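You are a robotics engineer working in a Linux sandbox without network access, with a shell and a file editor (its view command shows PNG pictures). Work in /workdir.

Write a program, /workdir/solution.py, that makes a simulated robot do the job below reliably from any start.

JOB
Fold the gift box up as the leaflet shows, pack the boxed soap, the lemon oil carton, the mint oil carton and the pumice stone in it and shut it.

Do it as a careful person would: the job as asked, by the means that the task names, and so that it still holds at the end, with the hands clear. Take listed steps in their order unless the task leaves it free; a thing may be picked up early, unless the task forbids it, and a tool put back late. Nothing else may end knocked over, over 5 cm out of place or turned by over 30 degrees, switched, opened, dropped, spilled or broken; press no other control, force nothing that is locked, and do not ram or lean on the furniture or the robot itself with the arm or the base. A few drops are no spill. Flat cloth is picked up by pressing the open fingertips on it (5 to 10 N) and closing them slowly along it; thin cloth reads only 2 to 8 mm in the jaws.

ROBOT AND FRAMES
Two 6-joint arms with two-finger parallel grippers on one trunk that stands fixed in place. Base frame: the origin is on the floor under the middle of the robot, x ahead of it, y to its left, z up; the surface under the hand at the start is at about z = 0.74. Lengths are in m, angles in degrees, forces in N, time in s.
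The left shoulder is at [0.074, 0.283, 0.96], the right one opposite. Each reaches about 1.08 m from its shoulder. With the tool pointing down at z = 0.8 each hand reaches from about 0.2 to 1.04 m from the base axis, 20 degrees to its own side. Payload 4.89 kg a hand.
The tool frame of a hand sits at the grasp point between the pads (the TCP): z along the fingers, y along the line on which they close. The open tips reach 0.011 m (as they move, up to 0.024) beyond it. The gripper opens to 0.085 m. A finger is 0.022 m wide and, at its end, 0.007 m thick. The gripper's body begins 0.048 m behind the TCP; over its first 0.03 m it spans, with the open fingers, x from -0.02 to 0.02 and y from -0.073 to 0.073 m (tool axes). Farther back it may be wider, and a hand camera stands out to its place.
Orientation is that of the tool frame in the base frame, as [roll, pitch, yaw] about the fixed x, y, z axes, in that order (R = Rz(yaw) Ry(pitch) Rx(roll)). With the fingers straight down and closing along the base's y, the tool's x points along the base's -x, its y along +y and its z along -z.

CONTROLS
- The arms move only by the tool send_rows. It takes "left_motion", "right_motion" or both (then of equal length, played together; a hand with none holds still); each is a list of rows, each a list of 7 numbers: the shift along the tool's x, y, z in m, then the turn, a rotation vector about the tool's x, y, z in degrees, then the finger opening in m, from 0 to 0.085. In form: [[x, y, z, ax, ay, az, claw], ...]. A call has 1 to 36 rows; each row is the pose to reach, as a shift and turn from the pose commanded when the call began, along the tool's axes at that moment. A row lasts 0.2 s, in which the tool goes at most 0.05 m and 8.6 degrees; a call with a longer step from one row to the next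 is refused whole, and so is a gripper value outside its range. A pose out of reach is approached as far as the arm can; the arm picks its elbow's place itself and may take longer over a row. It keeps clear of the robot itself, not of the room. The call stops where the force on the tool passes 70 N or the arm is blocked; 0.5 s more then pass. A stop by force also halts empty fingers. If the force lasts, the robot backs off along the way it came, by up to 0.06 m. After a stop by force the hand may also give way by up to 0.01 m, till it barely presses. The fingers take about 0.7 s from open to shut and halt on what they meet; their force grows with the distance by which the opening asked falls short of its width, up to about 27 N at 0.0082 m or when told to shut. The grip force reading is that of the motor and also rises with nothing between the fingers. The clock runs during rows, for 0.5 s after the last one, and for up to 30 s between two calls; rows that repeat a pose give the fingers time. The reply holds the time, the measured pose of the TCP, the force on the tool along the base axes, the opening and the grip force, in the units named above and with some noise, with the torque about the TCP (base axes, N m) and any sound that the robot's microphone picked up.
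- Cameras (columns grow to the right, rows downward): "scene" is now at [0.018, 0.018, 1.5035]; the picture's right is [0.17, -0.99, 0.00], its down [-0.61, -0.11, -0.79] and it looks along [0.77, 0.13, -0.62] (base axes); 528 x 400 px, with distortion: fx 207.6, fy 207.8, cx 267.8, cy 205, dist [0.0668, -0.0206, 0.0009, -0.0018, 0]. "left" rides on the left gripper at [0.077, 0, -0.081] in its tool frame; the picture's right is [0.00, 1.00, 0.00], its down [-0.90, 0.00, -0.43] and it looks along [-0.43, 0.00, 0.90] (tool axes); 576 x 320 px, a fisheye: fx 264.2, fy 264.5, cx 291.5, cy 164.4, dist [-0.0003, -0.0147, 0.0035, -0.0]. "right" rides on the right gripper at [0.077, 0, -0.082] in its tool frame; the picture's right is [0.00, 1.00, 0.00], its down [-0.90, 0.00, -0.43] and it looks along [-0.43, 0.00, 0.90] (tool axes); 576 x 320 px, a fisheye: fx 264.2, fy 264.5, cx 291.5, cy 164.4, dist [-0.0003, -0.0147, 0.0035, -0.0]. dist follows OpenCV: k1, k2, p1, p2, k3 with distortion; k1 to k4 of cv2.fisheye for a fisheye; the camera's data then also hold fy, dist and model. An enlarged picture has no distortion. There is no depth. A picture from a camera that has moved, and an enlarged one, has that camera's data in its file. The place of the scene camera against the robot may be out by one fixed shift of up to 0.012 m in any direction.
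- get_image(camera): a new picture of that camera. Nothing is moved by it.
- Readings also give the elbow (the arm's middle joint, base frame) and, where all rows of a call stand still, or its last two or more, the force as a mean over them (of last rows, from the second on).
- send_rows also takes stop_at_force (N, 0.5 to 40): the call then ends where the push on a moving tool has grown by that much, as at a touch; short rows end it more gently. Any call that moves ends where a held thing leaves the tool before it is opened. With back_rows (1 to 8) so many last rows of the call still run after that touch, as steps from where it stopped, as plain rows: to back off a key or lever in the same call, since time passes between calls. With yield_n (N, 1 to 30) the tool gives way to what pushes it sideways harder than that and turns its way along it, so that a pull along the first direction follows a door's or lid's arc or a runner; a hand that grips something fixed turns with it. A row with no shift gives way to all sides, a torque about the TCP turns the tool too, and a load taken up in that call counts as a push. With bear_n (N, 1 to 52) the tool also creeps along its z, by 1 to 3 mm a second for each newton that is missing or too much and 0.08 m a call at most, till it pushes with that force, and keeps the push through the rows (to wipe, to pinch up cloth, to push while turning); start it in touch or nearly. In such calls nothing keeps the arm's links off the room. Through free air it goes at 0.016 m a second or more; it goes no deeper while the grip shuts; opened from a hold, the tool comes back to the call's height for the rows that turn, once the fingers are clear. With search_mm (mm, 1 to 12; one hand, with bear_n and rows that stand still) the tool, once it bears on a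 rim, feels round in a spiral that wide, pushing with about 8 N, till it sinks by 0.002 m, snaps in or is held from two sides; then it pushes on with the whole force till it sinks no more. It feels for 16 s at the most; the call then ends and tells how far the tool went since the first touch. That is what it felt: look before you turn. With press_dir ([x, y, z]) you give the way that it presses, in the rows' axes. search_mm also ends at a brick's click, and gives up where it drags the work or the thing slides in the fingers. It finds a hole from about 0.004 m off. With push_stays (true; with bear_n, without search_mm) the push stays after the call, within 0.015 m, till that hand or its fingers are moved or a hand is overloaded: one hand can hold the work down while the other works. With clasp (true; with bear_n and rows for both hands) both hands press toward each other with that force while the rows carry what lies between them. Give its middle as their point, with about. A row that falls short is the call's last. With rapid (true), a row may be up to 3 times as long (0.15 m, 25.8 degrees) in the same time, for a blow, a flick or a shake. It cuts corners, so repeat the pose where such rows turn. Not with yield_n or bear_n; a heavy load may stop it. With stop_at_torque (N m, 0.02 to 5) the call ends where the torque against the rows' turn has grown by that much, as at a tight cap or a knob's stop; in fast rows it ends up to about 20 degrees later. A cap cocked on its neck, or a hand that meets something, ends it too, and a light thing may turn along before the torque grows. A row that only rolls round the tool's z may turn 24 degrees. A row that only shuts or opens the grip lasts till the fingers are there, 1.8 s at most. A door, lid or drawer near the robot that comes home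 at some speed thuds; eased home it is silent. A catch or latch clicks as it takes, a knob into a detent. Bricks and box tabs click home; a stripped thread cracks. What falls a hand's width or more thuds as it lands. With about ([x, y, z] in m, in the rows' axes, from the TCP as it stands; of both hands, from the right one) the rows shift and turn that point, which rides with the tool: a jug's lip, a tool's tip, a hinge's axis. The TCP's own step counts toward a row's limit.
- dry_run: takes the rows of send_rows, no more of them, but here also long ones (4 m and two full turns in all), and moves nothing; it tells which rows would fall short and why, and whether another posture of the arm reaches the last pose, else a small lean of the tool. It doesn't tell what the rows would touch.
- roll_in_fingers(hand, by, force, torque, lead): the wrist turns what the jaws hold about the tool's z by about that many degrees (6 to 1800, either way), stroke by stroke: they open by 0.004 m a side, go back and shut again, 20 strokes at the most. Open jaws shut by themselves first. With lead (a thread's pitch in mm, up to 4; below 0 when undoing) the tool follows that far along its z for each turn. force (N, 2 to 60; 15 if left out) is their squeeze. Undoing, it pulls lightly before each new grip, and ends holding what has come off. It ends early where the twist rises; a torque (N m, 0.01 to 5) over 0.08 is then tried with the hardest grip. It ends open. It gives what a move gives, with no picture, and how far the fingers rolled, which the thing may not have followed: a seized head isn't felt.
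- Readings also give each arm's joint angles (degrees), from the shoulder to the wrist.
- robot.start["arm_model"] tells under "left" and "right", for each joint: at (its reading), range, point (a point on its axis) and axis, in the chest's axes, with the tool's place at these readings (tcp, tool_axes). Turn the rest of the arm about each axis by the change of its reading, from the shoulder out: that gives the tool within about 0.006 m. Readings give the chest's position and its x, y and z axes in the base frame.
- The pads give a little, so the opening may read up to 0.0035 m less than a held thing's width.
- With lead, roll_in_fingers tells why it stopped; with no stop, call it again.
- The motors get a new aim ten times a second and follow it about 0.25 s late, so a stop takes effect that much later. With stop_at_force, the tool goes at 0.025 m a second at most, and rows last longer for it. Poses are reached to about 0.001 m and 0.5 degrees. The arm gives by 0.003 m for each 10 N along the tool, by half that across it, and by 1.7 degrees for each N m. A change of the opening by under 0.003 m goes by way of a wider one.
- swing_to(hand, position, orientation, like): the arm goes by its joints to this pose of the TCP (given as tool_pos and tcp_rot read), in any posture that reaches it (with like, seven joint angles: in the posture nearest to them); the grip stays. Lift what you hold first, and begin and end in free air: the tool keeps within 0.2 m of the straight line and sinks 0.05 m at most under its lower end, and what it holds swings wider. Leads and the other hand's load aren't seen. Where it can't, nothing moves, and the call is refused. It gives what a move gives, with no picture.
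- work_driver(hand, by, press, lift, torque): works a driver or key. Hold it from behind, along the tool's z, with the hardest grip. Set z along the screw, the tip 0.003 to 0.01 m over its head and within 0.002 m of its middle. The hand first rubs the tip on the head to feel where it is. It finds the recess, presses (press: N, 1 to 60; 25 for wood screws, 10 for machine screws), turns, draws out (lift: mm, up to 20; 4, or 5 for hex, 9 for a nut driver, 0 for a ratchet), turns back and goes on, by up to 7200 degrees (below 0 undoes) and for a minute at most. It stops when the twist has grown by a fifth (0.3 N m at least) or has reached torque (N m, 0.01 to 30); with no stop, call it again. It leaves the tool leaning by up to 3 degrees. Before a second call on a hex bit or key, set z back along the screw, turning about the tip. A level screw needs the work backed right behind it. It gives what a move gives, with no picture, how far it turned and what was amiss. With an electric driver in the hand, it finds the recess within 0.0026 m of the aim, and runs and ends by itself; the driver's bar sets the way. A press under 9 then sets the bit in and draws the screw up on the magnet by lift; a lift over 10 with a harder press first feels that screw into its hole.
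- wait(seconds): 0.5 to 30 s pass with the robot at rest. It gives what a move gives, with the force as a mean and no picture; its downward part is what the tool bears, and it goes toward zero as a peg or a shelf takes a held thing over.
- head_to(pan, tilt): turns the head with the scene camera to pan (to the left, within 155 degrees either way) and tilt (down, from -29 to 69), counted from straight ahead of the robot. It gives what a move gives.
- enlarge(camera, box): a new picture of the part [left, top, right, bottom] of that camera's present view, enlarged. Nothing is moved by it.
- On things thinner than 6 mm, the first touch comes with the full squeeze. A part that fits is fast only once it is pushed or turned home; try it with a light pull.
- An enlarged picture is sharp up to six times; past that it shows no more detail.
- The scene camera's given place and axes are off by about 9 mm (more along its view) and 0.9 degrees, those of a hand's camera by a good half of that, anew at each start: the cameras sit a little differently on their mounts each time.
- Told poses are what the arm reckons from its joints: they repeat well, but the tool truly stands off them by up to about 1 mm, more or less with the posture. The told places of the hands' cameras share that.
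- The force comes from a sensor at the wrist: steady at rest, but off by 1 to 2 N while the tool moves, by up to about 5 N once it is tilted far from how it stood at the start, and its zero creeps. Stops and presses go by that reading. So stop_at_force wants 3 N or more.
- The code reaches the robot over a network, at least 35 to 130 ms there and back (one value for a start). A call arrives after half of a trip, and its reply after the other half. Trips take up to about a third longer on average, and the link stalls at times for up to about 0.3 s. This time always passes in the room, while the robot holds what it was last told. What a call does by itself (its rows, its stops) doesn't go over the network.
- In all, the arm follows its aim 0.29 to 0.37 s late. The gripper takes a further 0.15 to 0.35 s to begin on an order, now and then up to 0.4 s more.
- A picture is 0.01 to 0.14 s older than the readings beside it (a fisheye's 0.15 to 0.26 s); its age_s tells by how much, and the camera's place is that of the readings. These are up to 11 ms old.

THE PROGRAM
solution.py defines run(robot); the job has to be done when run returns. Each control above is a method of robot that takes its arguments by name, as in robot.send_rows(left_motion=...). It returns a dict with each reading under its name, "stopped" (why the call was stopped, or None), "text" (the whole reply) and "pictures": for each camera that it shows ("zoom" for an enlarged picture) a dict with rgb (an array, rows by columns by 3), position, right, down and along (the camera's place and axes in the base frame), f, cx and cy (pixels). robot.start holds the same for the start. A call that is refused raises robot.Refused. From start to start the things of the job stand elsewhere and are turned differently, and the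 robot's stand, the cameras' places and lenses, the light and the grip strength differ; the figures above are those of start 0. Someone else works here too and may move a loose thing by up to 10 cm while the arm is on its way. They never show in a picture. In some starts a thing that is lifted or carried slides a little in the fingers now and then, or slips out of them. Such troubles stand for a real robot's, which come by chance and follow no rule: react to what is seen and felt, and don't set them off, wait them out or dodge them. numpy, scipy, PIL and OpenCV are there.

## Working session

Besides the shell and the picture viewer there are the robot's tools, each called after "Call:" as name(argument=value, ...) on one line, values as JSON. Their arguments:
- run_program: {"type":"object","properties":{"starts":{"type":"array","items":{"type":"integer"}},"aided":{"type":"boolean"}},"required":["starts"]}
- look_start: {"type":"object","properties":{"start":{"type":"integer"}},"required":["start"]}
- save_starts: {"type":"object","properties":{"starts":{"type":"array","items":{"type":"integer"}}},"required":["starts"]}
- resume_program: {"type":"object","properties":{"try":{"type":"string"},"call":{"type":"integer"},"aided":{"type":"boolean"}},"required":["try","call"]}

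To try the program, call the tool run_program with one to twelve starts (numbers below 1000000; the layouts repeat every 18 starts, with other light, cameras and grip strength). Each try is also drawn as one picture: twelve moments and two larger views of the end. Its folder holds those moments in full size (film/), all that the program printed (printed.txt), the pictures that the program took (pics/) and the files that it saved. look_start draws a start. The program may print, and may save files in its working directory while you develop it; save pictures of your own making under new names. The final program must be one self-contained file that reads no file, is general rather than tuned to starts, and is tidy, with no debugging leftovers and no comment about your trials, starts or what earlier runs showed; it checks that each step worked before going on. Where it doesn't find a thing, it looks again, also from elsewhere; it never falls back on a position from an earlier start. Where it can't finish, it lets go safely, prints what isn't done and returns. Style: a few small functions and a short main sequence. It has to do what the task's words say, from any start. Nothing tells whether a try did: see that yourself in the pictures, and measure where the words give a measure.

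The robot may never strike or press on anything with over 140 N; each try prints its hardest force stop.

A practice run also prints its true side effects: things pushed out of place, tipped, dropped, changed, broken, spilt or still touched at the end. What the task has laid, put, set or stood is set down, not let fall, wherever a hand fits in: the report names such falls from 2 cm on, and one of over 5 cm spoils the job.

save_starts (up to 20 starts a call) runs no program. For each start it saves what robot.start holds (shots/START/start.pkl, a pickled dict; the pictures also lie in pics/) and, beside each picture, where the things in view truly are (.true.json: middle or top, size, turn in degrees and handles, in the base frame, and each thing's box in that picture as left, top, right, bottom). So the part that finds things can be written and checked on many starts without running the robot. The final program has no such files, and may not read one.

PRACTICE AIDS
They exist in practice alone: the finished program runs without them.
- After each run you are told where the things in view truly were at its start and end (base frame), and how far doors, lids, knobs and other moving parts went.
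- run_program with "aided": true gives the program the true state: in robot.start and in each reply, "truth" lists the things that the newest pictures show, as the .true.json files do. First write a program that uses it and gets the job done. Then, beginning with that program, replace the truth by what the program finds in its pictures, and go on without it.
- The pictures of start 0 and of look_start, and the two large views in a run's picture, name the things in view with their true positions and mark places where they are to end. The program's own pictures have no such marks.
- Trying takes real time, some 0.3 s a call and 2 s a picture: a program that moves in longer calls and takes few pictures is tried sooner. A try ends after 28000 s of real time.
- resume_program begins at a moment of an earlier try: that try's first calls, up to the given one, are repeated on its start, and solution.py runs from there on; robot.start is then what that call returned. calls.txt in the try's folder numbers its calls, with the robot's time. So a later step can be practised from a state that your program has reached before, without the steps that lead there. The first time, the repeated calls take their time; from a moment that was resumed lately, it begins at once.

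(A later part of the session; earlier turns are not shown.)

Call:
run_program(starts=[67,68,69,70,72,73,75,76,80,81,82,85])

```text
start 67: the program ran to its end; ended at 1056 s after 390 calls; force stops 0; side effects: none; picture: runs/066_start67/film.png
truly, at the start (base frame, m): gift box middle [0.739, 0.205, 0.741], turned -79.0 degrees; boxed soap middle [0.951, -0.003, 0.762], turned -88.0 degrees; gift box inside top [0.74, 0.205, 0.743], turned -79.0 degrees; lemon oil carton middle [0.837, 0.001, 0.764], turned -8.0 degrees; mint oil carton middle [0.833, -0.094, 0.764], turned 3.0 degrees; pumice stone middle [0.948, -0.113, 0.76], turned -12.0 degrees; gift box left front ear middle [0.624, 0.298, 0.741], turned to -0.0 degrees (shut 90.0, open 0.0); gift box wall top middle [0.623, 0.183, 0.741], turned to -0.0 degrees (shut 90.0, open 0.0); gift box inner wall middle [0.599, 0.178, 0.741], turned to -0.0 degrees (shut 90.0, open 0.0); gift box front wall middle [0.647, 0.187, 0.741], turned to -0.0 degrees (shut 90.0, open 0.0); gift box left side middle [0.717, 0.316, 0.741], turned to 0.0 degrees (shut 90.0, open 0.0); gift box right front ear middle [0.666, 0.076, 0.741], turned to -0.0 degrees (shut 90.0, open 0.0); gift box right side middle [0.76, 0.094, 0.741], turned to 0.0 degrees (shut 90.0, open 0.0); gift box left back ear middle [0.808, 0.333, 0.741], turned to 0.0 degrees (shut 90.0, open 0.0); gift box back wall middle [0.83, 0.222, 0.741], turned to -0.0 degrees (shut 90.0, open 0.0); gift box right back ear middle [0.851, 0.111, 0.741], turned to 0.0 degrees (shut 90.0, open 0.0)
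truly, at the end (base frame, m): gift box middle [0.706, 0.164, 0.741], turned 29.0 degrees; gift box wall top middle [0.739, 0.104, 0.785], turned to 85.7 degrees (shut 90.0, open 0.0); gift box back wall middle [0.67, 0.227, 0.763], turned to 87.0 degrees (shut 90.0, open 0.0); gift box left back ear middle [0.613, 0.19, 0.763], turned to 89.3 degrees (shut 90.0, open 0.0); gift box front wall middle [0.741, 0.101, 0.763], turned to 89.3 degrees (shut 90.0, open 0.0); gift box lid flap middle [0.735, 0.111, 0.768], turned to 86.6 degrees (shut 90.0, open 0.0); gift box inner wall middle [0.737, 0.107, 0.764], turned to 93.4 degrees (shut 90.0, open 0.0); gift box left side middle [0.626, 0.119, 0.763], turned to 89.7 degrees (shut 90.0, open 0.0); gift box left lid wing middle [0.627, 0.124, 0.769], turned to 87.4 degrees (shut 90.0, open 0.0); goods board middle [0.89, -0.051, 0.744], turned -92.0 degrees; gift box lid middle [0.702, 0.17, 0.785], turned to 92.8 degrees (shut 90.0, open 0.0); gift box right lid wing middle [0.78, 0.21, 0.769], turned to 87.5 degrees (shut 90.0, open 0.0); gift box right side middle [0.785, 0.209, 0.763], turned to 89.9 degrees (shut 90.0, open 0.0)
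truly, parts that move: gift box left front ear turns from 90 (shut) to 0 (open) degrees: -0 at the start, -28.8 to 147.1 on the way, 89.5 at the end; gift box wall top turns from 90 (shut) to 0 (open) degrees: -0 at the start, -0 to 97.3 on the way, 85.7 at the end; gift box inner wall turns from 90 (shut) to 0 (open) degrees: -0 at the start, -0 to 109.4 on the way, 93.4 at the end; gift box front wall turns from 90 (shut) to 0 (open) degrees: -0 at the start, -0 to 90.8 on the way, 89.3 at the end; gift box left side turns from 90 (shut) to 0 (open) degrees: 0 at the start, 0 to 146.8 on the way, 89.7 at the end; gift box right front ear turns from 90 (shut) to 0 (open) degrees: -0 at the start, -34.8 to 146 on the way, 89.5 at the end; gift box right side turns from 90 (shut) to 0 (open) degrees: 0 at the start, 0 to 148.2 on the way, 89.9 at the end; gift box left back ear turns from 90 (shut) to 0 (open) degrees: 0 at the start, -28.7 to 146.9 on the way, 89.3 at the end
The box is folded, packed and shut.

start 68: the program ran to its end; ended at 985 s after 375 calls; force stops 0; side effects: none; picture: runs/066_start68/film.png
truly, at the start (base frame, m): gift box middle [0.857, 0.196, 0.741], turned 64.0 degrees; boxed soap middle [0.809, -0.174, 0.762], turned 44.0 degrees; gift box inside top [0.855, 0.197, 0.743], turned 64.0 degrees; lemon oil carton middle [0.883, -0.263, 0.764], turned 124.0 degrees; mint oil carton middle [0.956, -0.202, 0.764], turned 135.0 degrees; pumice stone middle [0.894, -0.104, 0.76], turned 120.0 degrees; gift box left lid wing middle [0.646, 0.184, 0.741], turned to 0.0 degrees (shut 90.0, open 0.0); gift box lid flap middle [0.619, 0.312, 0.741], turned to 0.0 degrees (shut 90.0, open 0.0); gift box lid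 middle [0.694, 0.276, 0.741], turned to 0.0 degrees (shut 90.0, open 0.0); gift box left back ear middle [0.724, 0.135, 0.741], turned to 0.0 degrees (shut 90.0, open 0.0); gift box back wall middle [0.773, 0.237, 0.741], turned to -0.0 degrees (shut 90.0, open 0.0); gift box right lid wing middle [0.737, 0.369, 0.741], turned to 0.0 degrees (shut 90.0, open 0.0); gift box right back ear middle [0.823, 0.338, 0.741], turned to 0.0 degrees (shut 90.0, open 0.0); gift box left side middle [0.807, 0.094, 0.741], turned to 0.0 degrees (shut 90.0, open 0.0); gift box right side middle [0.906, 0.298, 0.741], turned to 0.0 degrees (shut 90.0, open 0.0); goods board middle [0.886, -0.189, 0.744], turned 40.0 degrees
truly, at the end (base frame, m): gift box middle [0.709, 0.172, 0.741], turned 29.0 degrees; gift box wall top middle [0.742, 0.112, 0.785], turned to 86.7 degrees (shut 90.0, open 0.0); gift box back wall middle [0.674, 0.236, 0.763], turned to 87.0 degrees (shut 90.0, open 0.0); goods board middle [0.886, -0.189, 0.744], turned 40.0 degrees; gift box left back ear middle [0.617, 0.2, 0.763], turned to 89.3 degrees (shut 90.0, open 0.0); gift box front wall middle [0.744, 0.109, 0.763], turned to 89.3 degrees (shut 90.0, open 0.0); gift box lid flap middle [0.738, 0.12, 0.768], turned to 86.6 degrees (shut 90.0, open 0.0); gift box inner wall middle [0.74, 0.116, 0.764], turned to 92.4 degrees (shut 90.0, open 0.0); gift box left side middle [0.629, 0.128, 0.763], turned to 89.6 degrees (shut 90.0, open 0.0); gift box left lid wing middle [0.63, 0.134, 0.769], turned to 87.4 degrees (shut 90.0, open 0.0); gift box lid middle [0.706, 0.179, 0.785], turned to 92.6 degrees (shut 90.0, open 0.0); gift box right lid wing middle [0.784, 0.218, 0.769], turned to 87.3 degrees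 (shut 90.0, open 0.0); gift box right side middle [0.79, 0.217, 0.763], turned to 89.3 degrees (shut 90.0, open 0.0)
truly, parts that move: gift box left lid wing turns from 90 (shut) to 0 (open) degrees: 0 at the start, -0.5 to 145.8 on the way, 87.4 at the end; gift box lid flap turns from 90 (shut) to 0 (open) degrees: 0 at the start, -0.4 to 99.6 on the way, 86.6 at the end; gift box lid turns from 90 (shut) to 0 (open) degrees: 0 at the start, -1.3 to 92.6 on the way, 92.6 at the end; gift box left back ear turns from 90 (shut) to 0 (open) degrees: 0 at the start, -28 to 145.4 on the way, 89.3 at the end; gift box back wall turns from 90 (shut) to 0 (open) degrees: -0 at the start, -0.4 to 90.6 on the way, 87 at the end; gift box right lid wing turns from 90 (shut) to 0 (open) degrees: 0 at the start, 0 to 147.8 on the way, 87.3 at the end; gift box right back ear turns from 90 (shut) to 0 (open) degrees: 0 at the start, -28 to 146.8 on the way, 89.3 at the end; gift box left side turns from 90 (shut) to 0 (open) degrees: 0 at the start, 0 to 146.6 on the way, 89.6 at the end
pack the boxed soap: stopped in row 4 (right hand): the held thing left the tool; the commanded pose is now the measured one
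The box is folded, packed and shut.

start 69: the program ran to its end; ended at 1029 s after 395 calls; force stops 0; side effects: none; picture: runs/066_start69/film.png
truly, at the start (base frame, m): gift box middle [0.805, 0.26, 0.741], turned -74.0 degrees; boxed soap middle [0.875, -0.159, 0.762], turned -175.0 degrees; gift box inside top [0.807, 0.26, 0.743], turned -74.0 degrees; lemon oil carton middle [0.873, -0.044, 0.764], turned -95.0 degrees; mint oil carton middle [0.778, -0.046, 0.764], turned -84.0 degrees; pumice stone middle [0.765, -0.161, 0.76], turned -99.0 degrees; goods board middle [0.824, -0.1, 0.744], turned -179.0 degrees; gift box left front ear middle [0.682, 0.342, 0.741], turned to -0.0 degrees (shut 90.0, open 0.0); gift box inner wall middle [0.668, 0.22, 0.741], turned to 0.0 degrees (shut 90.0, open 0.0); gift box wall top middle [0.691, 0.227, 0.741], turned to -0.0 degrees (shut 90.0, open 0.0); gift box front wall middle [0.715, 0.234, 0.741], turned to -0.0 degrees (shut 90.0, open 0.0); gift box left side middle [0.774, 0.368, 0.741], turned to 0.0 degrees (shut 90.0, open 0.0); gift box left back ear middle [0.863, 0.394, 0.741], turned to 0.0 degrees (shut 90.0, open 0.0); gift box right front ear middle [0.744, 0.125, 0.741], turned to -0.0 degrees (shut 90.0, open 0.0)
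truly, at the end (base frame, m): gift box middle [0.704, 0.209, 0.741], turned 14.0 degrees; goods board middle [0.824, -0.1, 0.744], turned -179.0 degrees; gift box wall top middle [0.721, 0.143, 0.785], turned to 86.9 degrees (shut 90.0, open 0.0); gift box left front ear middle [0.658, 0.127, 0.763], turned to 89.5 degrees (shut 90.0, open 0.0); gift box left back ear middle [0.622, 0.259, 0.763], turned to 89.3 degrees (shut 90.0, open 0.0); gift box front wall middle [0.721, 0.14, 0.763], turned to 89.3 degrees (shut 90.0, open 0.0); gift box lid flap middle [0.719, 0.151, 0.768], turned to 86.6 degrees (shut 90.0, open 0.0); gift box inner wall middle [0.72, 0.147, 0.764], turned to 92.1 degrees (shut 90.0, open 0.0); gift box back wall middle [0.686, 0.28, 0.763], turned to 87.0 degrees (shut 90.0, open 0.0); gift box left lid wing middle [0.618, 0.192, 0.769], turned to 87.5 degrees (shut 90.0, open 0.0); gift box left side middle [0.615, 0.187, 0.763], turned to 89.7 degrees (shut 90.0, open 0.0); gift box lid middle [0.702, 0.216, 0.785], turned to 92.7 degrees (shut 90.0, open 0.0); gift box right lid wing middle [0.788, 0.235, 0.769], turned to 87.3 degrees (shut 90.0, open 0.0); gift box right side middle [0.793, 0.232, 0.763], turned to 89.2 degrees (shut 90.0, open 0.0)
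truly, parts that move: gift box left front ear turns from 90 (shut) to 0 (open) degrees: -0 at the start, -38.1 to 145.4 on the way, 89.5 at the end; gift box inner wall turns from 90 (shut) to 0 (open) degrees: 0 at the start, 0 to 109.3 on the way, 92.1 at the end; gift box wall top turns from 90 (shut) to 0 (open) degrees: -0 at the start, -0 to 97.5 on the way, 86.9 at the end; gift box front wall turns from 90 (shut) to 0 (open) degrees: -0 at the start, -0 to 91 on the way, 89.3 at the end; gift box left side turns from 90 (shut) to 0 (open) degrees: 0 at the start, 0 to 149.2 on the way, 89.7 at the end; gift box left back ear turns from 90 (shut) to 0 (open) degrees: 0 at the start, -38 to 146.6 on the way, 89.3 at the end; gift box right front ear turns from 90 (shut) to 0 (open) degrees: -0 at the start, -31 to 146.1 on the way, 89.5 at the end; gift box right side turns from 90 (shut) to 0 (open) degrees: 0 at the start, 0 to 147.1 on the way, 89.2 at the end
The box is folded, packed and shut.

start 70: the program ran to its end; ended at 1199 s after 433 calls; force stops 0; side effects: none; picture: runs/066_start70/film.png
truly, at the start (base frame, m): gift box middle [0.853, 0.216, 0.741], turned 103.0 degrees; boxed soap middle [0.853, -0.051, 0.762], turned -38.0 degrees; gift box inside top [0.852, 0.215, 0.743], turned 103.0 degrees; lemon oil carton middle [0.776, -0.137, 0.764], turned 42.0 degrees; mint oil carton middle [0.846, -0.2, 0.764], turned 53.0 degrees; pumice stone middle [0.934, -0.125, 0.76], turned 38.0 degrees; gift box right lid wing middle [0.65, 0.274, 0.741], turned to 0.0 degrees (shut 90.0, open 0.0); gift box right back ear middle [0.737, 0.304, 0.741], turned to 0.0 degrees (shut 90.0, open 0.0); gift box lid middle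 [0.677, 0.174, 0.741], turned to 0.0 degrees (shut 90.0, open 0.0); gift box back wall middle [0.763, 0.194, 0.741], turned to -0.0 degrees (shut 90.0, open 0.0); gift box right side middle [0.827, 0.326, 0.741], turned to 0.0 degrees (shut 90.0, open 0.0); gift box lid flap middle [0.596, 0.155, 0.741], turned to 0.0 degrees (shut 90.0, open 0.0); gift box left lid wing middle [0.698, 0.073, 0.741], turned to 0.0 degrees (shut 90.0, open 0.0); gift box left back ear middle [0.789, 0.085, 0.741], turned to 0.0 degrees (shut 90.0, open 0.0); gift box right front ear middle [0.92, 0.348, 0.741], turned to -0.0 degrees (shut 90.0, open 0.0); gift box front wall middle [0.944, 0.237, 0.741], turned to -0.0 degrees (shut 90.0, open 0.0)
truly, at the end (base frame, m): gift box middle [0.709, 0.107, 0.741], turned 28.0 degrees; goods board middle [0.85, -0.129, 0.744], turned -42.0 degrees; gift box wall top middle [0.742, 0.047, 0.785], turned to 85.6 degrees (shut 90.0, open 0.0); gift box back wall middle [0.675, 0.172, 0.763], turned to 87.0 degrees (shut 90.0, open 0.0); gift box left back ear middle [0.618, 0.136, 0.763], turned to 89.3 degrees (shut 90.0, open 0.0); gift box left side middle [0.629, 0.064, 0.763], turned to 89.6 degrees (shut 90.0, open 0.0); gift box left lid wing middle [0.63, 0.07, 0.768], turned to 87.4 degrees (shut 90.0, open 0.0); gift box front wall middle [0.743, 0.044, 0.763], turned to 89.3 degrees (shut 90.0, open 0.0); gift box lid flap middle [0.738, 0.054, 0.767], turned to 86.5 degrees (shut 90.0, open 0.0); gift box inner wall middle [0.74, 0.05, 0.764], turned to 93.4 degrees (shut 90.0, open 0.0); gift box lid middle [0.706, 0.114, 0.785], turned to 92.9 degrees (shut 90.0, open 0.0); gift box right lid wing middle [0.785, 0.153,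 0.768], turned to 87.4 degrees (shut 90.0, open 0.0); gift box right side middle [0.79, 0.151, 0.763], turned to 89.4 degrees (shut 90.0, open 0.0)
truly, parts that move: gift box right lid wing turns from 90 (shut) to 0 (open) degrees: 0 at the start, -0.1 to 147.1 on the way, 87.4 at the end; gift box right back ear turns from 90 (shut) to 0 (open) degrees: 0 at the start, -29.3 to 148.2 on the way, 89.3 at the end; gift box lid turns from 90 (shut) to 0 (open) degrees: 0 at the start, -2.1 to 92.9 on the way, 92.9 at the end; gift box back wall turns from 90 (shut) to 0 (open) degrees: -0 at the start, -0.2 to 90.6 on the way, 87 at the end; gift box right side turns from 90 (shut) to 0 (open) degrees: 0 at the start, 0 to 146.9 on the way, 89.4 at the end; gift box lid flap turns from 90 (shut) to 0 (open) degrees: 0 at the start, -37.2 to 100.2 on the way, 86.5 at the end; gift box left lid wing turns from 90 (shut) to 0 (open) degrees: 0 at the start, 0 to 147.3 on the way, 87.4 at the end; gift box left back ear turns from 90 (shut) to 0 (open) degrees: 0 at the start, -25.2 to 145.9 on the way, 89.3 at the end
The box is folded, packed and shut.

start 72: the program ran to its end; ended at 958 s after 358 calls; force stops 0; side effects: none; picture: runs/066_start72/film.png
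truly, at the start (base frame, m): gift box middle [0.773, 0.242, 0.741], turned 26.0 degrees; boxed soap middle [0.951, -0.167, 0.762], turned -170.0 degrees; gift box inside top [0.772, 0.244, 0.743], turned 26.0 degrees; lemon oil carton middle [0.938, -0.053, 0.764], turned -90.0 degrees; mint oil carton middle [0.844, -0.063, 0.764], turned -79.0 degrees; pumice stone middle [0.842, -0.179, 0.76], turned -94.0 degrees; gift box left back ear middle [0.631, 0.275, 0.741], turned to 0.0 degrees (shut 90.0, open 0.0); gift box left lid wing middle [0.599, 0.362, 0.741], turned to 0.0 degrees (shut 90.0, open 0.0); gift box left side middle [0.672, 0.192, 0.741], turned to 0.0 degrees (shut 90.0, open 0.0); gift box back wall middle [0.732, 0.326, 0.741], turned to -0.0 degrees (shut 90.0, open 0.0); gift box lid middle [0.693, 0.405, 0.741], turned to 0.0 degrees (shut 90.0, open 0.0); gift box lid flap middle [0.656, 0.48, 0.741], turned to 0.0 degrees (shut 90.0, open 0.0); gift box left front ear middle [0.714, 0.107, 0.741], turned to -0.0 degrees (shut 90.0, open 0.0); gift box right lid wing middle [0.785, 0.453, 0.741], turned to 0.0 degrees (shut 90.0, open 0.0); gift box front wall middle [0.814, 0.158, 0.741], turned to -0.0 degrees (shut 90.0, open 0.0); gift box right back ear middle [0.834, 0.375, 0.741], turned to 0.0 degrees (shut 90.0, open 0.0)
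truly, at the end (base frame, m): gift box middle [0.702, 0.211, 0.741], turned 14.0 degrees; gift box wall top middle [0.719, 0.144, 0.785], turned to 87.9 degrees (shut 90.0, open 0.0); gift box left front ear middle [0.656, 0.128, 0.763], turned to 89.5 degrees (shut 90.0, open 0.0); gift box front wall middle [0.72, 0.141, 0.763], turned to 89.3 degrees (shut 90.0, open 0.0); goods board middle [0.895, -0.113, 0.744], turned -174.0 degrees; gift box inner wall middle [0.718, 0.148, 0.764], turned to 91.1 degrees (shut 90.0, open 0.0); gift box lid flap middle [0.717, 0.152, 0.767], turned to 86.3 degrees (shut 90.0, open 0.0); gift box back wall middle [0.684, 0.281, 0.763], turned to 87.0 degrees (shut 90.0, open 0.0); gift box left lid wing middle [0.616, 0.193, 0.768], turned to 87.4 degrees (shut 90.0, open 0.0); gift box left side middle [0.613, 0.188, 0.763], turned to 89.5 degrees (shut 90.0, open 0.0); gift box lid middle [0.7, 0.218, 0.784], turned to 93.1 degrees (shut 90.0, open 0.0); gift box right lid wing middle [0.786, 0.237, 0.768], turned to 87.3 degrees (shut 90.0, open 0.0); gift box right side middle [0.791, 0.233, 0.763], turned to 89.1 degrees (shut 90.0, open 0.0)
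truly, parts that move: gift box left back ear turns from 90 (shut) to 0 (open) degrees: 0 at the start, -29.6 to 148.6 on the way, 89.3 at the end; gift box left lid wing turns from 90 (shut) to 0 (open) degrees: 0 at the start, -0.2 to 145.5 on the way, 87.4 at the end; gift box left side turns from 90 (shut) to 0 (open) degrees: 0 at the start, 0 to 146.9 on the way, 89.5 at the end; gift box back wall turns from 90 (shut) to 0 (open) degrees: -0 at the start, -0.1 to 90.6 on the way, 87 at the end; gift box lid turns from 90 (shut) to 0 (open) degrees: 0 at the start, -2.5 to 93.1 on the way, 93.1 at the end; gift box lid flap turns from 90 (shut) to 0 (open) degrees: 0 at the start, 0 to 105.6 on the way, 86.3 at the end; gift box left front ear turns from 90 (shut) to 0 (open) degrees: -0 at the start, -29.6 to 150.8 on the way, 89.5 at the end; gift box right lid wing turns from 90 (shut) to 0 (open) degrees: 0 at the start, -0.2 to 145 on the way, 87.3 at the end
The box is folded, packed and shut.

start 73: the program ran to its end; ended at 1203 s after 471 calls; force stops 0; side effects: none; picture: runs/066_start73/film.png
truly, at the start (base frame, m): gift box middle [0.77, 0.253, 0.741], turned -104.0 degrees; boxed soap middle [0.772, -0.075, 0.762], turned -4.0 degrees; gift box inside top [0.772, 0.252, 0.743], turned -104.0 degrees; lemon oil carton middle [0.757, -0.189, 0.764], turned 76.0 degrees; mint oil carton middle [0.851, -0.201, 0.764], turned 87.0 degrees; pumice stone middle [0.881, -0.089, 0.76], turned 72.0 degrees; gift box inner wall middle [0.632, 0.287, 0.741], turned to 0.0 degrees (shut 90.0, open 0.0); gift box wall top middle [0.656, 0.281, 0.741], turned to -0.0 degrees (shut 90.0, open 0.0); gift box front wall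 middle [0.68, 0.275, 0.741], turned to -0.0 degrees (shut 90.0, open 0.0); gift box left front ear middle [0.705, 0.385, 0.741], turned to -0.0 degrees (shut 90.0, open 0.0); gift box right front ear middle [0.651, 0.166, 0.741], turned to -0.0 degrees (shut 90.0, open 0.0); gift box left side middle [0.797, 0.363, 0.741], turned to 0.0 degrees (shut 90.0, open 0.0); gift box right side middle [0.744, 0.143, 0.741], turned to 0.0 degrees (shut 90.0, open 0.0); gift box back wall middle [0.861, 0.23, 0.741], turned to -0.0 degrees (shut 90.0, open 0.0); goods board middle [0.814, -0.141, 0.744], turned -8.0 degrees; gift box left back ear middle [0.887, 0.34, 0.741], turned to 0.0 degrees (shut 90.0, open 0.0)
truly, at the end (base frame, m): gift box middle [0.708, 0.113, 0.741], turned 30.0 degrees; goods board middle [0.814, -0.141, 0.744], turned -8.0 degrees; gift box back wall middle [0.672, 0.176, 0.763], turned to 87.4 degrees (shut 90.0, open 0.0); gift box wall top middle [0.743, 0.054, 0.785], turned to 82.6 degrees (shut 90.0, open 0.0); gift box left back ear middle [0.616, 0.139, 0.763], turned to 89.4 degrees (shut 90.0, open 0.0); gift box left lid wing middle [0.63, 0.073, 0.77], turned to 87.5 degrees (shut 90.0, open 0.0); gift box left side middle [0.629, 0.068, 0.763], turned to 89.8 degrees (shut 90.0, open 0.0); gift box front wall middle [0.744, 0.051, 0.763], turned to 89.3 degrees (shut 90.0, open 0.0); gift box lid flap middle [0.738, 0.061, 0.77], turned to 87.8 degrees (shut 90.0, open 0.0); gift box inner wall middle [0.741, 0.057, 0.764], turned to 96.4 degrees (shut 90.0, open 0.0); gift box lid middle [0.705, 0.119, 0.786], turned to 91.5 degrees (shut 90.0, open 0.0); gift box right lid wing middle [0.783, 0.16, 0.77], turned to 87.2 degrees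 (shut 90.0, open 0.0); gift box right side middle [0.788, 0.159, 0.763], turned to 88.9 degrees (shut 90.0, open 0.0)
truly, parts that move: gift box inner wall turns from 90 (shut) to 0 (open) degrees: 0 at the start, 0 to 109.3 on the way, 96.4 at the end; gift box wall top turns from 90 (shut) to 0 (open) degrees: -0 at the start, -0 to 97.2 on the way, 82.6 at the end; gift box front wall turns from 90 (shut) to 0 (open) degrees: -0 at the start, -0 to 90.8 on the way, 89.3 at the end; gift box left front ear turns from 90 (shut) to 0 (open) degrees: -0 at the start, -27.9 to 144.6 on the way, 89.5 at the end; gift box right front ear turns from 90 (shut) to 0 (open) degrees: -0 at the start, -27.9 to 150.6 on the way, 89.5 at the end; gift box left side turns from 90 (shut) to 0 (open) degrees: 0 at the start, 0 to 146.4 on the way, 89.8 at the end; gift box right side turns from 90 (shut) to 0 (open) degrees: 0 at the start, -0.1 to 146.6 on the way, 88.9 at the end; gift box back wall turns from 90 (shut) to 0 (open) degrees: -0 at the start, -0.2 to 90.6 on the way, 87.4 at the end
fold the right wing: the fingers missed the card
pack the mint oil carton: the mint oil carton was not gripped squarely
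The box is folded, packed and shut.

start 75: the program ran to its end; ended at 1082 s after 437 calls; force stops 0; side effects: none; picture: runs/066_start75/film.png
truly, at the start (base frame, m): gift box middle [0.826, 0.244, 0.741], turned 27.0 degrees; boxed soap middle [0.876, -0.166, 0.762], turned 161.0 degrees; gift box inside top [0.826, 0.245, 0.743], turned 27.0 degrees; lemon oil carton middle [0.922, -0.06, 0.764], turned -119.0 degrees; mint oil carton middle [0.835, -0.023, 0.764], turned -108.0 degrees; pumice stone middle [0.775, -0.122, 0.76], turned -123.0 degrees; gift box left lid wing middle [0.652, 0.362, 0.741], turned to 0.0 degrees (shut 90.0, open 0.0); gift box left back ear middle [0.684, 0.276, 0.741], turned to 0.0 degrees (shut 90.0, open 0.0); gift box lid middle [0.745, 0.406, 0.741], turned to -0.0 degrees (shut 90.0, open 0.0); gift box lid flap middle [0.707, 0.48, 0.741], turned to 0.0 degrees (shut 90.0, open 0.0); goods board middle [0.854, -0.091, 0.744], turned 157.0 degrees; gift box back wall middle [0.785, 0.327, 0.741], turned to -0.0 degrees (shut 90.0, open 0.0); gift box left side middle [0.725, 0.193, 0.741], turned to 0.0 degrees (shut 90.0, open 0.0); gift box right lid wing middle [0.836, 0.454, 0.741], turned to 0.0 degrees (shut 90.0, open 0.0); gift box left front ear middle [0.768, 0.108, 0.741], turned to -0.0 degrees (shut 90.0, open 0.0); gift box right back ear middle [0.886, 0.377, 0.741], turned to 0.0 degrees (shut 90.0, open 0.0)
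truly, at the end (base frame, m): gift box middle [0.797, 0.193, 0.741], turned 0.0 degrees; goods board middle [0.854, -0.091, 0.744], turned 157.0 degrees; gift box wall top middle [0.797, 0.124, 0.785], turned to 85.4 degrees (shut 90.0, open 0.0); gift box front wall middle [0.797, 0.121, 0.763], turned to 89.3 degrees (shut 90.0, open 0.0); gift box left front ear middle [0.732, 0.124, 0.763], turned to 89.5 degrees (shut 90.0, open 0.0); gift box lid flap middle [0.797, 0.132, 0.768], turned to 88.5 degrees (shut 90.0, open 0.0); gift box inner wall middle [0.797, 0.128, 0.764], turned to 93.7 degrees (shut 90.0, open 0.0); gift box back wall middle [0.796, 0.265, 0.763], turned to 88.5 degrees (shut 90.0, open 0.0); gift box left lid wing middle [0.709, 0.196, 0.769], turned to 87.5 degrees (shut 90.0, open 0.0); gift box left side middle [0.705, 0.192, 0.763], turned to 89.7 degrees (shut 90.0, open 0.0); gift box lid middle [0.797, 0.199, 0.785], turned to 91.3 degrees (shut 90.0, open 0.0); gift box right lid wing middle [0.884, 0.196, 0.769], turned to 87.3 degrees (shut 90.0, open 0.0); gift box right side middle [0.888, 0.193, 0.763], turned to 89.0 degrees (shut 90.0, open 0.0)
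truly, parts that move: gift box left lid wing turns from 90 (shut) to 0 (open) degrees: 0 at the start, 0 to 146.2 on the way, 87.5 at the end; gift box left back ear turns from 90 (shut) to 0 (open) degrees: 0 at the start, -30 to 145.6 on the way, 89.4 at the end; gift box lid turns from 90 (shut) to 0 (open) degrees: -0 at the start, -2.2 to 91.3 on the way, 91.3 at the end; gift box lid flap turns from 90 (shut) to 0 (open) degrees: 0 at the start, 0 to 105 on the way, 88.5 at the end; gift box back wall turns from 90 (shut) to 0 (open) degrees: -0 at the start, -0.2 to 90.6 on the way, 88.5 at the end; gift box left side turns from 90 (shut) to 0 (open) degrees: 0 at the start, 0 to 147 on the way, 89.7 at the end; gift box right lid wing turns from 90 (shut) to 0 (open) degrees: 0 at the start, -0.4 to 145.9 on the way, 87.3 at the end; gift box left front ear turns from 90 (shut) to 0 (open) degrees: -0 at the start, -30.1 to 148.9 on the way, 89.5 at the end
pack the boxed soap: the fingers met something beside the boxed soap
pack the boxed soap: stopped in row 1 (right hand): the held thing left the tool; the commanded pose is now the measured one
The box is folded, packed and shut.

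start 76: the program ran to its end; ended at 970 s after 356 calls; force stops 0; side effects: none; picture: runs/066_start76/film.png
truly, at the start (base frame, m): gift box middle [0.765, 0.321, 0.741], turned 30.0 degrees; boxed soap middle [0.977, -0.168, 0.762], turned -123.0 degrees; gift box inside top [0.764, 0.322, 0.743], turned 30.0 degrees; lemon oil carton middle [0.885, -0.099, 0.764], turned -43.0 degrees; mint oil carton middle [0.828, -0.174, 0.764], turned -32.0 degrees; pumice stone middle [0.911, -0.256, 0.76], turned -47.0 degrees; gift box left side middle [0.666, 0.265, 0.741], turned to 0.0 degrees (shut 90.0, open 0.0); gift box left back ear middle [0.621, 0.345, 0.741], turned to 0.0 degrees (shut 90.0, open 0.0); gift box left front ear middle [0.714, 0.182, 0.741], turned to -0.0 degrees (shut 90.0, open 0.0); gift box back wall middle [0.718, 0.402, 0.741], turned to -0.0 degrees (shut 90.0, open 0.0); gift box left lid wing middle [0.584, 0.43, 0.741], turned to 0.0 degrees (shut 90.0, open 0.0); gift box front wall middle [0.811, 0.24, 0.741], turned to -0.0 degrees (shut 90.0, open 0.0); gift box lid middle [0.675, 0.478, 0.741], turned to -0.0 degrees (shut 90.0, open 0.0); gift box wall top middle [0.823, 0.218, 0.741], turned to -0.0 degrees (shut 90.0, open 0.0); gift box inner wall middle [0.835, 0.197, 0.741], turned to 0.0 degrees (shut 90.0, open 0.0); gift box right side middle [0.863, 0.377, 0.741], turned to 0.0 degrees (shut 90.0, open 0.0)
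truly, at the end (base frame, m): gift box middle [0.707, 0.211, 0.741], turned 14.0 degrees; gift box wall top middle [0.724, 0.144, 0.785], turned to 87.2 degrees (shut 90.0, open 0.0); gift box left front ear middle [0.661, 0.129, 0.763], turned to 89.5 degrees (shut 90.0, open 0.0); gift box front wall middle [0.724, 0.141, 0.763], turned to 89.3 degrees (shut 90.0, open 0.0); goods board middle [0.899, -0.172, 0.744], turned -127.0 degrees; gift box lid flap middle [0.722, 0.152, 0.769], turned to 87.1 degrees (shut 90.0, open 0.0); gift box inner wall middle [0.723, 0.148, 0.764], turned to 91.8 degrees (shut 90.0, open 0.0); gift box back wall middle [0.689, 0.281, 0.763], turned to 86.9 degrees (shut 90.0, open 0.0); gift box left lid wing middle [0.621, 0.193, 0.769], turned to 87.4 degrees (shut 90.0, open 0.0); gift box left side middle [0.618, 0.188, 0.763], turned to 89.5 degrees (shut 90.0, open 0.0); gift box lid middle [0.705, 0.218, 0.786], turned to 92.1 degrees (shut 90.0, open 0.0); gift box right lid wing middle [0.791, 0.236, 0.769], turned to 87.3 degrees (shut 90.0, open 0.0); gift box right side middle [0.796, 0.233, 0.763], turned to 89.0 degrees (shut 90.0, open 0.0)
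truly, parts that move: gift box left side turns from 90 (shut) to 0 (open) degrees: 0 at the start, 0 to 146.6 on the way, 89.5 at the end; gift box left back ear turns from 90 (shut) to 0 (open) degrees: 0 at the start, -27.9 to 145.4 on the way, 89.3 at the end; gift box left front ear turns from 90 (shut) to 0 (open) degrees: -0 at the start, -27.9 to 147.3 on the way, 89.5 at the end; gift box back wall turns from 90 (shut) to 0 (open) degrees: -0 at the start, -0.1 to 90.6 on the way, 86.9 at the end; gift box left lid wing turns from 90 (shut) to 0 (open) degrees: 0 at the start, -0.2 to 146.1 on the way, 87.4 at the end; gift box front wall turns from 90 (shut) to 0 (open) degrees: -0 at the start, -0 to 90.9 on the way, 89.3 at the end; gift box lid turns from 90 (shut) to 0 (open) degrees: -0 at the start, -1.6 to 92.1 on the way, 92.1 at the end; gift box wall top turns from 90 (shut) to 0 (open) degrees: -0 at the start, -0 to 97.3 on the way, 87.2 at the end
The box is folded, packed and shut.

start 80: the program ran to its end; ended at 927 s after 352 calls; force stops 0; side effects: none; picture: runs/066_start80/film.png
truly, at the start (base frame, m): gift box middle [0.793, 0.217, 0.741], turned -83.0 degrees; boxed soap middle [0.792, -0.229, 0.762], turned 113.0 degrees; gift box inside top [0.795, 0.217, 0.743], turned -83.0 degrees; lemon oil carton middle [0.901, -0.192, 0.764], turned -167.0 degrees; mint oil carton middle [0.87, -0.102, 0.764], turned -156.0 degrees; pumice stone middle [0.756, -0.125, 0.76], turned -171.0 degrees; gift box inner wall middle [0.652, 0.2, 0.741], turned to 0.0 degrees (shut 90.0, open 0.0); gift box wall top middle [0.676, 0.203, 0.741], turned to -0.0 degrees (shut 90.0, open 0.0); gift box front wall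 middle [0.701, 0.206, 0.741], turned to -0.0 degrees (shut 90.0, open 0.0); gift box left front ear middle [0.685, 0.318, 0.741], turned to -0.0 degrees (shut 90.0, open 0.0); gift box right front ear middle [0.712, 0.093, 0.741], turned to -0.0 degrees (shut 90.0, open 0.0); goods board middle [0.832, -0.163, 0.744], turned 109.0 degrees; gift box left side middle [0.78, 0.329, 0.741], turned to 0.0 degrees (shut 90.0, open 0.0); gift box right side middle [0.807, 0.105, 0.741], turned to 0.0 degrees (shut 90.0, open 0.0)
truly, at the end (base frame, m): gift box middle [0.733, 0.188, 0.741], turned 14.0 degrees; goods board middle [0.832, -0.163, 0.744], turned 109.0 degrees; gift box wall top middle [0.75, 0.121, 0.785], turned to 85.8 degrees (shut 90.0, open 0.0); gift box front wall middle [0.75, 0.118, 0.763], turned to 89.3 degrees (shut 90.0, open 0.0); gift box lid flap middle [0.747, 0.129, 0.771], turned to 87.7 degrees (shut 90.0, open 0.0); gift box inner wall middle [0.749, 0.125, 0.764], turned to 93.2 degrees (shut 90.0, open 0.0); gift box back wall middle [0.715, 0.258, 0.763], turned to 86.9 degrees (shut 90.0, open 0.0); gift box left lid wing middle [0.647, 0.17, 0.77], turned to 87.4 degrees (shut 90.0, open 0.0); gift box left side middle [0.644, 0.165, 0.763], turned to 89.7 degrees (shut 90.0, open 0.0); gift box lid middle [0.731, 0.195, 0.786], turned to 91.4 degrees (shut 90.0, open 0.0); gift box right lid wing middle [0.817, 0.213, 0.77], turned to 87.2 degrees (shut 90.0, open 0.0); gift box right side middle [0.822, 0.21, 0.763], turned to 88.9 degrees (shut 90.0, open 0.0)
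truly, parts that move: gift box inner wall turns from 90 (shut) to 0 (open) degrees: 0 at the start, 0 to 109.1 on the way, 93.2 at the end; gift box wall top turns from 90 (shut) to 0 (open) degrees: -0 at the start, -0 to 98.2 on the way, 85.8 at the end; gift box front wall turns from 90 (shut) to 0 (open) degrees: -0 at the start, -0 to 90.6 on the way, 89.3 at the end; gift box left front ear turns from 90 (shut) to 0 (open) degrees: -0 at the start, -30 to 148.3 on the way, 89.5 at the end; gift box right front ear turns from 90 (shut) to 0 (open) degrees: -0 at the start, -27.5 to 147 on the way, 89.5 at the end; gift box left side turns from 90 (shut) to 0 (open) degrees: 0 at the start, 0 to 147.1 on the way, 89.7 at the end; gift box right side turns from 90 (shut) to 0 (open) degrees: 0 at the start, 0 to 145.9 on the way, 88.9 at the end; gift box back wall turns from 90 (shut) to 0 (open) degrees: -0 at the start, -0.2 to 90.6 on the way, 86.9 at the end
The box is folded, packed and shut.

start 81: the program ran to its end; ended at 1118 s after 420 calls; force stops 0; side effects: none; picture: runs/066_start81/film.png
truly, at the start (base frame, m): gift box middle [0.787, -0.351, 0.741], turned -157.0 degrees; boxed soap middle [0.537, -0.641, 0.762], turned 151.0 degrees; gift box inside top [0.788, -0.353, 0.743], turned -157.0 degrees; lemon oil carton middle [0.599, -0.544, 0.764], turned -129.0 degrees; mint oil carton middle [0.519, -0.493, 0.764], turned -118.0 degrees; pumice stone middle [0.444, -0.582, 0.76], turned -133.0 degrees; gift box inner wall middle [0.731, -0.22, 0.741], turned to 0.0 degrees (shut 90.0, open 0.0); gift box wall top middle [0.74, -0.243, 0.741], turned to -0.0 degrees (shut 90.0, open 0.0); gift box front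 wall middle [0.75, -0.265, 0.741], turned to -0.0 degrees (shut 90.0, open 0.0); goods board middle [0.527, -0.564, 0.744], turned 147.0 degrees; gift box right front ear middle [0.646, -0.308, 0.741], turned to -0.0 degrees (shut 90.0, open 0.0); gift box left front ear middle [0.853, -0.219, 0.741], turned to -0.0 degrees (shut 90.0, open 0.0); gift box right side middle [0.683, -0.396, 0.741], turned to 0.0 degrees (shut 90.0, open 0.0); gift box left side middle [0.891, -0.306, 0.741], turned to 0.0 degrees (shut 90.0, open 0.0)
truly, at the end (base frame, m): gift box middle [0.813, -0.178, 0.741], turned 179.0 degrees; goods board middle [0.527, -0.564, 0.744], turned 147.0 degrees; gift box wall top middle [0.814, -0.109, 0.785], turned to 89.1 degrees (shut 90.0, open 0.0); gift box right front ear middle [0.749, -0.108, 0.763], turned to 89.5 degrees (shut 90.0, open 0.0); gift box front wall middle [0.814, -0.106, 0.763], turned to 89.3 degrees (shut 90.0, open 0.0); gift box lid flap middle [0.814, -0.118, 0.771], turned to 87.5 degrees (shut 90.0, open 0.0); gift box inner wall middle [0.814, -0.113, 0.763], turned to 90.0 degrees (shut 90.0, open 0.0); gift box back wall middle [0.811, -0.251, 0.763], turned to 86.9 degrees (shut 90.0, open 0.0); gift box right lid wing middle [0.725, -0.18, 0.77], turned to 87.4 degrees (shut 90.0, open 0.0); gift box right side middle [0.721, -0.176, 0.763], turned to 89.5 degrees (shut 90.0, open 0.0); gift box lid middle [0.813, -0.185, 0.786], turned to 91.6 degrees (shut 90.0, open 0.0); gift box left lid wing middle [0.9, -0.183, 0.77], turned to 87.3 degrees (shut 90.0, open 0.0); gift box left side middle [0.905, -0.179, 0.763], turned to 89.1 degrees (shut 90.0, open 0.0)
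truly, parts that move: gift box inner wall turns from 90 (shut) to 0 (open) degrees: 0 at the start, -0.4 to 109.1 on the way, 90 at the end; gift box wall top turns from 90 (shut) to 0 (open) degrees: -0 at the start, -0.2 to 97.9 on the way, 89.1 at the end; gift box front wall turns from 90 (shut) to 0 (open) degrees: -0 at the start, -0 to 90.8 on the way, 89.3 at the end; gift box right front ear turns from 90 (shut) to 0 (open) degrees: -0 at the start, -47.2 to 146.2 on the way, 89.5 at the end; gift box left front ear turns from 90 (shut) to 0 (open) degrees: -0 at the start, -30.5 to 153 on the way, 89.5 at the end; gift box right side turns from 90 (shut) to 0 (open) degrees: 0 at the start, 0 to 151.5 on the way, 89.5 at the end; gift box left side turns from 90 (shut) to 0 (open) degrees: 0 at the start, 0 to 147.2 on the way, 89.1 at the end; gift box back wall turns from 90 (shut) to 0 (open) degrees: -0 at the start, -0 to 90.6 on the way, 86.9 at the end
pack the boxed soap: stopped in row 16 (right hand): the held thing left the tool; the commanded pose is now the measured one
pack the lemon oil carton: stopped in row 15 (right hand): the held thing left the tool; the commanded pose is now the measured one
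The box is folded, packed and shut.

start 82: the program ran to its end; ended at 1039 s after 386 calls; force stops 0; side effects: none; picture: runs/066_start82/film.png
truly, at the start (base frame, m): gift box middle [0.819, 0.238, 0.741], turned -1.0 degrees; boxed soap middle [0.744, -0.045, 0.762], turned 1.0 degrees; gift box inside top [0.819, 0.239, 0.743], turned -1.0 degrees; lemon oil carton middle [0.738, -0.16, 0.764], turned 81.0 degrees; mint oil carton middle [0.833, -0.164, 0.764], turned 92.0 degrees; pumice stone middle [0.853, -0.05, 0.76], turned 77.0 degrees; goods board middle [0.791, -0.107, 0.744], turned -3.0 degrees; gift box left side middle [0.706, 0.24, 0.741], turned to 0.0 degrees (shut 90.0, open 0.0); gift box left front ear middle [0.704, 0.144, 0.741], turned to -0.0 degrees (shut 90.0, open 0.0); gift box left back ear middle [0.708, 0.332, 0.741], turned to 0.0 degrees (shut 90.0, open 0.0); gift box left lid wing middle [0.719, 0.424, 0.741], turned to 0.0 degrees (shut 90.0, open 0.0); gift box front wall middle [0.817, 0.144, 0.741], turned to -0.0 degrees (shut 90.0, open 0.0); gift box wall top middle [0.817, 0.12, 0.741], turned to -0.0 degrees (shut 90.0, open 0.0); gift box inner wall middle [0.816, 0.095, 0.741], turned to 0.0 degrees (shut 90.0, open 0.0); gift box back wall middle [0.821, 0.331, 0.741], turned to -0.0 degrees (shut 90.0, open 0.0)
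truly, at the end (base frame, m): gift box middle [0.732, 0.184, 0.741], turned 15.0 degrees; goods board middle [0.791, -0.107, 0.744], turned -3.0 degrees; gift box left front ear middle [0.688, 0.101, 0.763], turned to 89.5 degrees (shut 90.0, open 0.0); gift box wall top middle [0.75, 0.118, 0.785], turned to 87.4 degrees (shut 90.0, open 0.0); gift box front wall middle [0.751, 0.115, 0.763], turned to 89.3 degrees (shut 90.0, open 0.0); gift box lid flap middle [0.748, 0.126, 0.768], turned to 86.7 degrees (shut 90.0, open 0.0); gift box inner wall middle [0.749, 0.122, 0.764], turned to 91.7 degrees (shut 90.0, open 0.0); gift box back wall middle [0.713, 0.254, 0.763], turned to 87.0 degrees (shut 90.0, open 0.0); gift box left lid wing middle [0.646, 0.165, 0.769], turned to 87.4 degrees (shut 90.0, open 0.0); gift box left side middle [0.644, 0.16, 0.763], turned to 89.5 degrees (shut 90.0, open 0.0); gift box lid middle [0.73, 0.191, 0.785], turned to 92.6 degrees (shut 90.0, open 0.0); gift box right lid wing middle [0.815, 0.212, 0.769], turned to 87.5 degrees (shut 90.0, open 0.0); gift box right side middle [0.82, 0.208, 0.763], turned to 89.9 degrees (shut 90.0, open 0.0)
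truly, parts that move: gift box left side turns from 90 (shut) to 0 (open) degrees: 0 at the start, 0 to 149.2 on the way, 89.5 at the end; gift box left front ear turns from 90 (shut) to 0 (open) degrees: -0 at the start, -38.7 to 145.9 on the way, 89.5 at the end; gift box left back ear turns from 90 (shut) to 0 (open) degrees: 0 at the start, -38.7 to 141.5 on the way, 89.3 at the end; gift box left lid wing turns from 90 (shut) to 0 (open) degrees: 0 at the start, -0.2 to 145.6 on the way, 87.4 at the end; gift box front wall turns from 90 (shut) to 0 (open) degrees: -0 at the start, -0 to 90.7 on the way, 89.3 at the end; gift box wall top turns from 90 (shut) to 0 (open) degrees: -0 at the start, -0 to 97.3 on the way, 87.4 at the end; gift box inner wall turns from 90 (shut) to 0 (open) degrees: 0 at the start, 0 to 107.8 on the way, 91.7 at the end; gift box back wall turns from 90 (shut) to 0 (open) degrees: -0 at the start, -0.3 to 90.6 on the way, 87 at the end
The box is folded, packed and shut.

start 85: the program ran to its end; ended at 1041 s after 385 calls; force stops 0; side effects: none; picture: runs/066_start85/film.png
truly, at the start (base frame, m): gift box middle [0.739, 0.205, 0.741], turned -79.0 degrees; boxed soap middle [0.951, -0.003, 0.762], turned -88.0 degrees; gift box inside top [0.74, 0.205, 0.743], turned -79.0 degrees; lemon oil carton middle [0.837, 0.001, 0.764], turned -8.0 degrees; mint oil carton middle [0.833, -0.094, 0.764], turned 3.0 degrees; pumice stone middle [0.948, -0.113, 0.76], turned -12.0 degrees; gift box wall top middle [0.623, 0.183, 0.741], turned to -0.0 degrees (shut 90.0, open 0.0); gift box inner wall middle [0.599, 0.178, 0.741], turned to -0.0 degrees (shut 90.0, open 0.0); gift box front wall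 middle [0.647, 0.187, 0.741], turned to -0.0 degrees (shut 90.0, open 0.0); gift box left front ear middle [0.624, 0.298, 0.741], turned to -0.0 degrees (shut 90.0, open 0.0); gift box left side middle [0.717, 0.316, 0.741], turned to 0.0 degrees (shut 90.0, open 0.0); gift box right front ear middle [0.666, 0.076, 0.741], turned to -0.0 degrees (shut 90.0, open 0.0); gift box right side middle [0.76, 0.094, 0.741], turned to 0.0 degrees (shut 90.0, open 0.0); gift box back wall middle [0.83, 0.222, 0.741], turned to -0.0 degrees (shut 90.0, open 0.0); gift box left back ear middle [0.808, 0.333, 0.741], turned to 0.0 degrees (shut 90.0, open 0.0); gift box right back ear middle [0.851, 0.111, 0.741], turned to 0.0 degrees (shut 90.0, open 0.0)
truly, at the end (base frame, m): gift box middle [0.706, 0.164, 0.741], turned 29.0 degrees; gift box wall top middle [0.739, 0.104, 0.785], turned to 86.7 degrees (shut 90.0, open 0.0); gift box back wall middle [0.671, 0.228, 0.763], turned to 87.5 degrees (shut 90.0, open 0.0); gift box left back ear middle [0.614, 0.191, 0.763], turned to 89.4 degrees (shut 90.0, open 0.0); gift box front wall middle [0.74, 0.101, 0.763], turned to 89.3 degrees (shut 90.0, open 0.0); gift box lid flap middle [0.735, 0.111, 0.768], turned to 87.2 degrees (shut 90.0, open 0.0); gift box inner wall middle [0.737, 0.107, 0.764], turned to 92.3 degrees (shut 90.0, open 0.0); gift box left side middle [0.625, 0.12, 0.763], turned to 89.5 degrees (shut 90.0, open 0.0); gift box left lid wing middle [0.627, 0.125, 0.769], turned to 87.4 degrees (shut 90.0, open 0.0); goods board middle [0.89, -0.051, 0.744], turned -92.0 degrees; gift box lid middle [0.702, 0.17, 0.785], turned to 92.3 degrees (shut 90.0, open 0.0); gift box right lid wing middle [0.781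, 0.21, 0.769], turned to 87.3 degrees (shut 90.0, open 0.0); gift box right side middle [0.786, 0.208, 0.763], turned to 89.0 degrees (shut 90.0, open 0.0)
truly, parts that move: gift box wall top turns from 90 (shut) to 0 (open) degrees: -0 at the start, -0 to 98.1 on the way, 86.7 at the end; gift box inner wall turns from 90 (shut) to 0 (open) degrees: -0 at the start, -0 to 108.8 on the way, 92.3 at the end; gift box front wall turns from 90 (shut) to 0 (open) degrees: -0 at the start, -0 to 90.9 on the way, 89.3 at the end; gift box left front ear turns from 90 (shut) to 0 (open) degrees: -0 at the start, -28.6 to 148.3 on the way, 89.5 at the end; gift box left side turns from 90 (shut) to 0 (open) degrees: 0 at the start, 0 to 146.7 on the way, 89.5 at the end; gift box right front ear turns from 90 (shut) to 0 (open) degrees: -0 at the start, -27.9 to 145.6 on the way, 89.5 at the end; gift box right side turns from 90 (shut) to 0 (open) degrees: 0 at the start, 0 to 146.5 on the way, 89 at the end; gift box back wall turns from 90 (shut) to 0 (open) degrees: -0 at the start, -0.2 to 90.6 on the way, 87.5 at the end
The box is folded, packed and shut.
```

```bash
cd /workdir && ls runs/066_start81 runs/066_start81/film && ls runs/066_start81/pics | wc -l && for s in 68 73 75 81; do echo == $s; cat runs/066_start$s/printed.txt; done
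```

```text
runs/066_start81:
calls.txt
film
film.png
pics
printed.txt
solution.py

runs/066_start81/film:
00_0s.png
01_35s.png
02_89s.png
03_128s.png
04_199s.png
05_259s.png
06_365s.png
07_456s.png
08_649s.png
09_897s.png
10_999s.png
11_1118s.png
238
== 68
pack the boxed soap: stopped in row 4 (right hand): the held thing left the tool; the commanded pose is now the measured one
The box is folded, packed and shut.
== 73
fold the right wing: the fingers missed the card
pack the mint oil carton: the mint oil carton was not gripped squarely
The box is folded, packed and shut.
== 75
pack the boxed soap: the fingers met something beside the boxed soap
pack the boxed soap: stopped in row 1 (right hand): the held thing left the tool; the commanded pose is now the measured one
The box is folded, packed and shut.
== 81
pack the boxed soap: stopped in row 16 (right hand): the held thing left the tool; the commanded pose is now the measured one
pack the lemon oil carton: stopped in row 15 (right hand): the held thing left the tool; the commanded pose is now the measured one
The box is folded, packed and shut.
```

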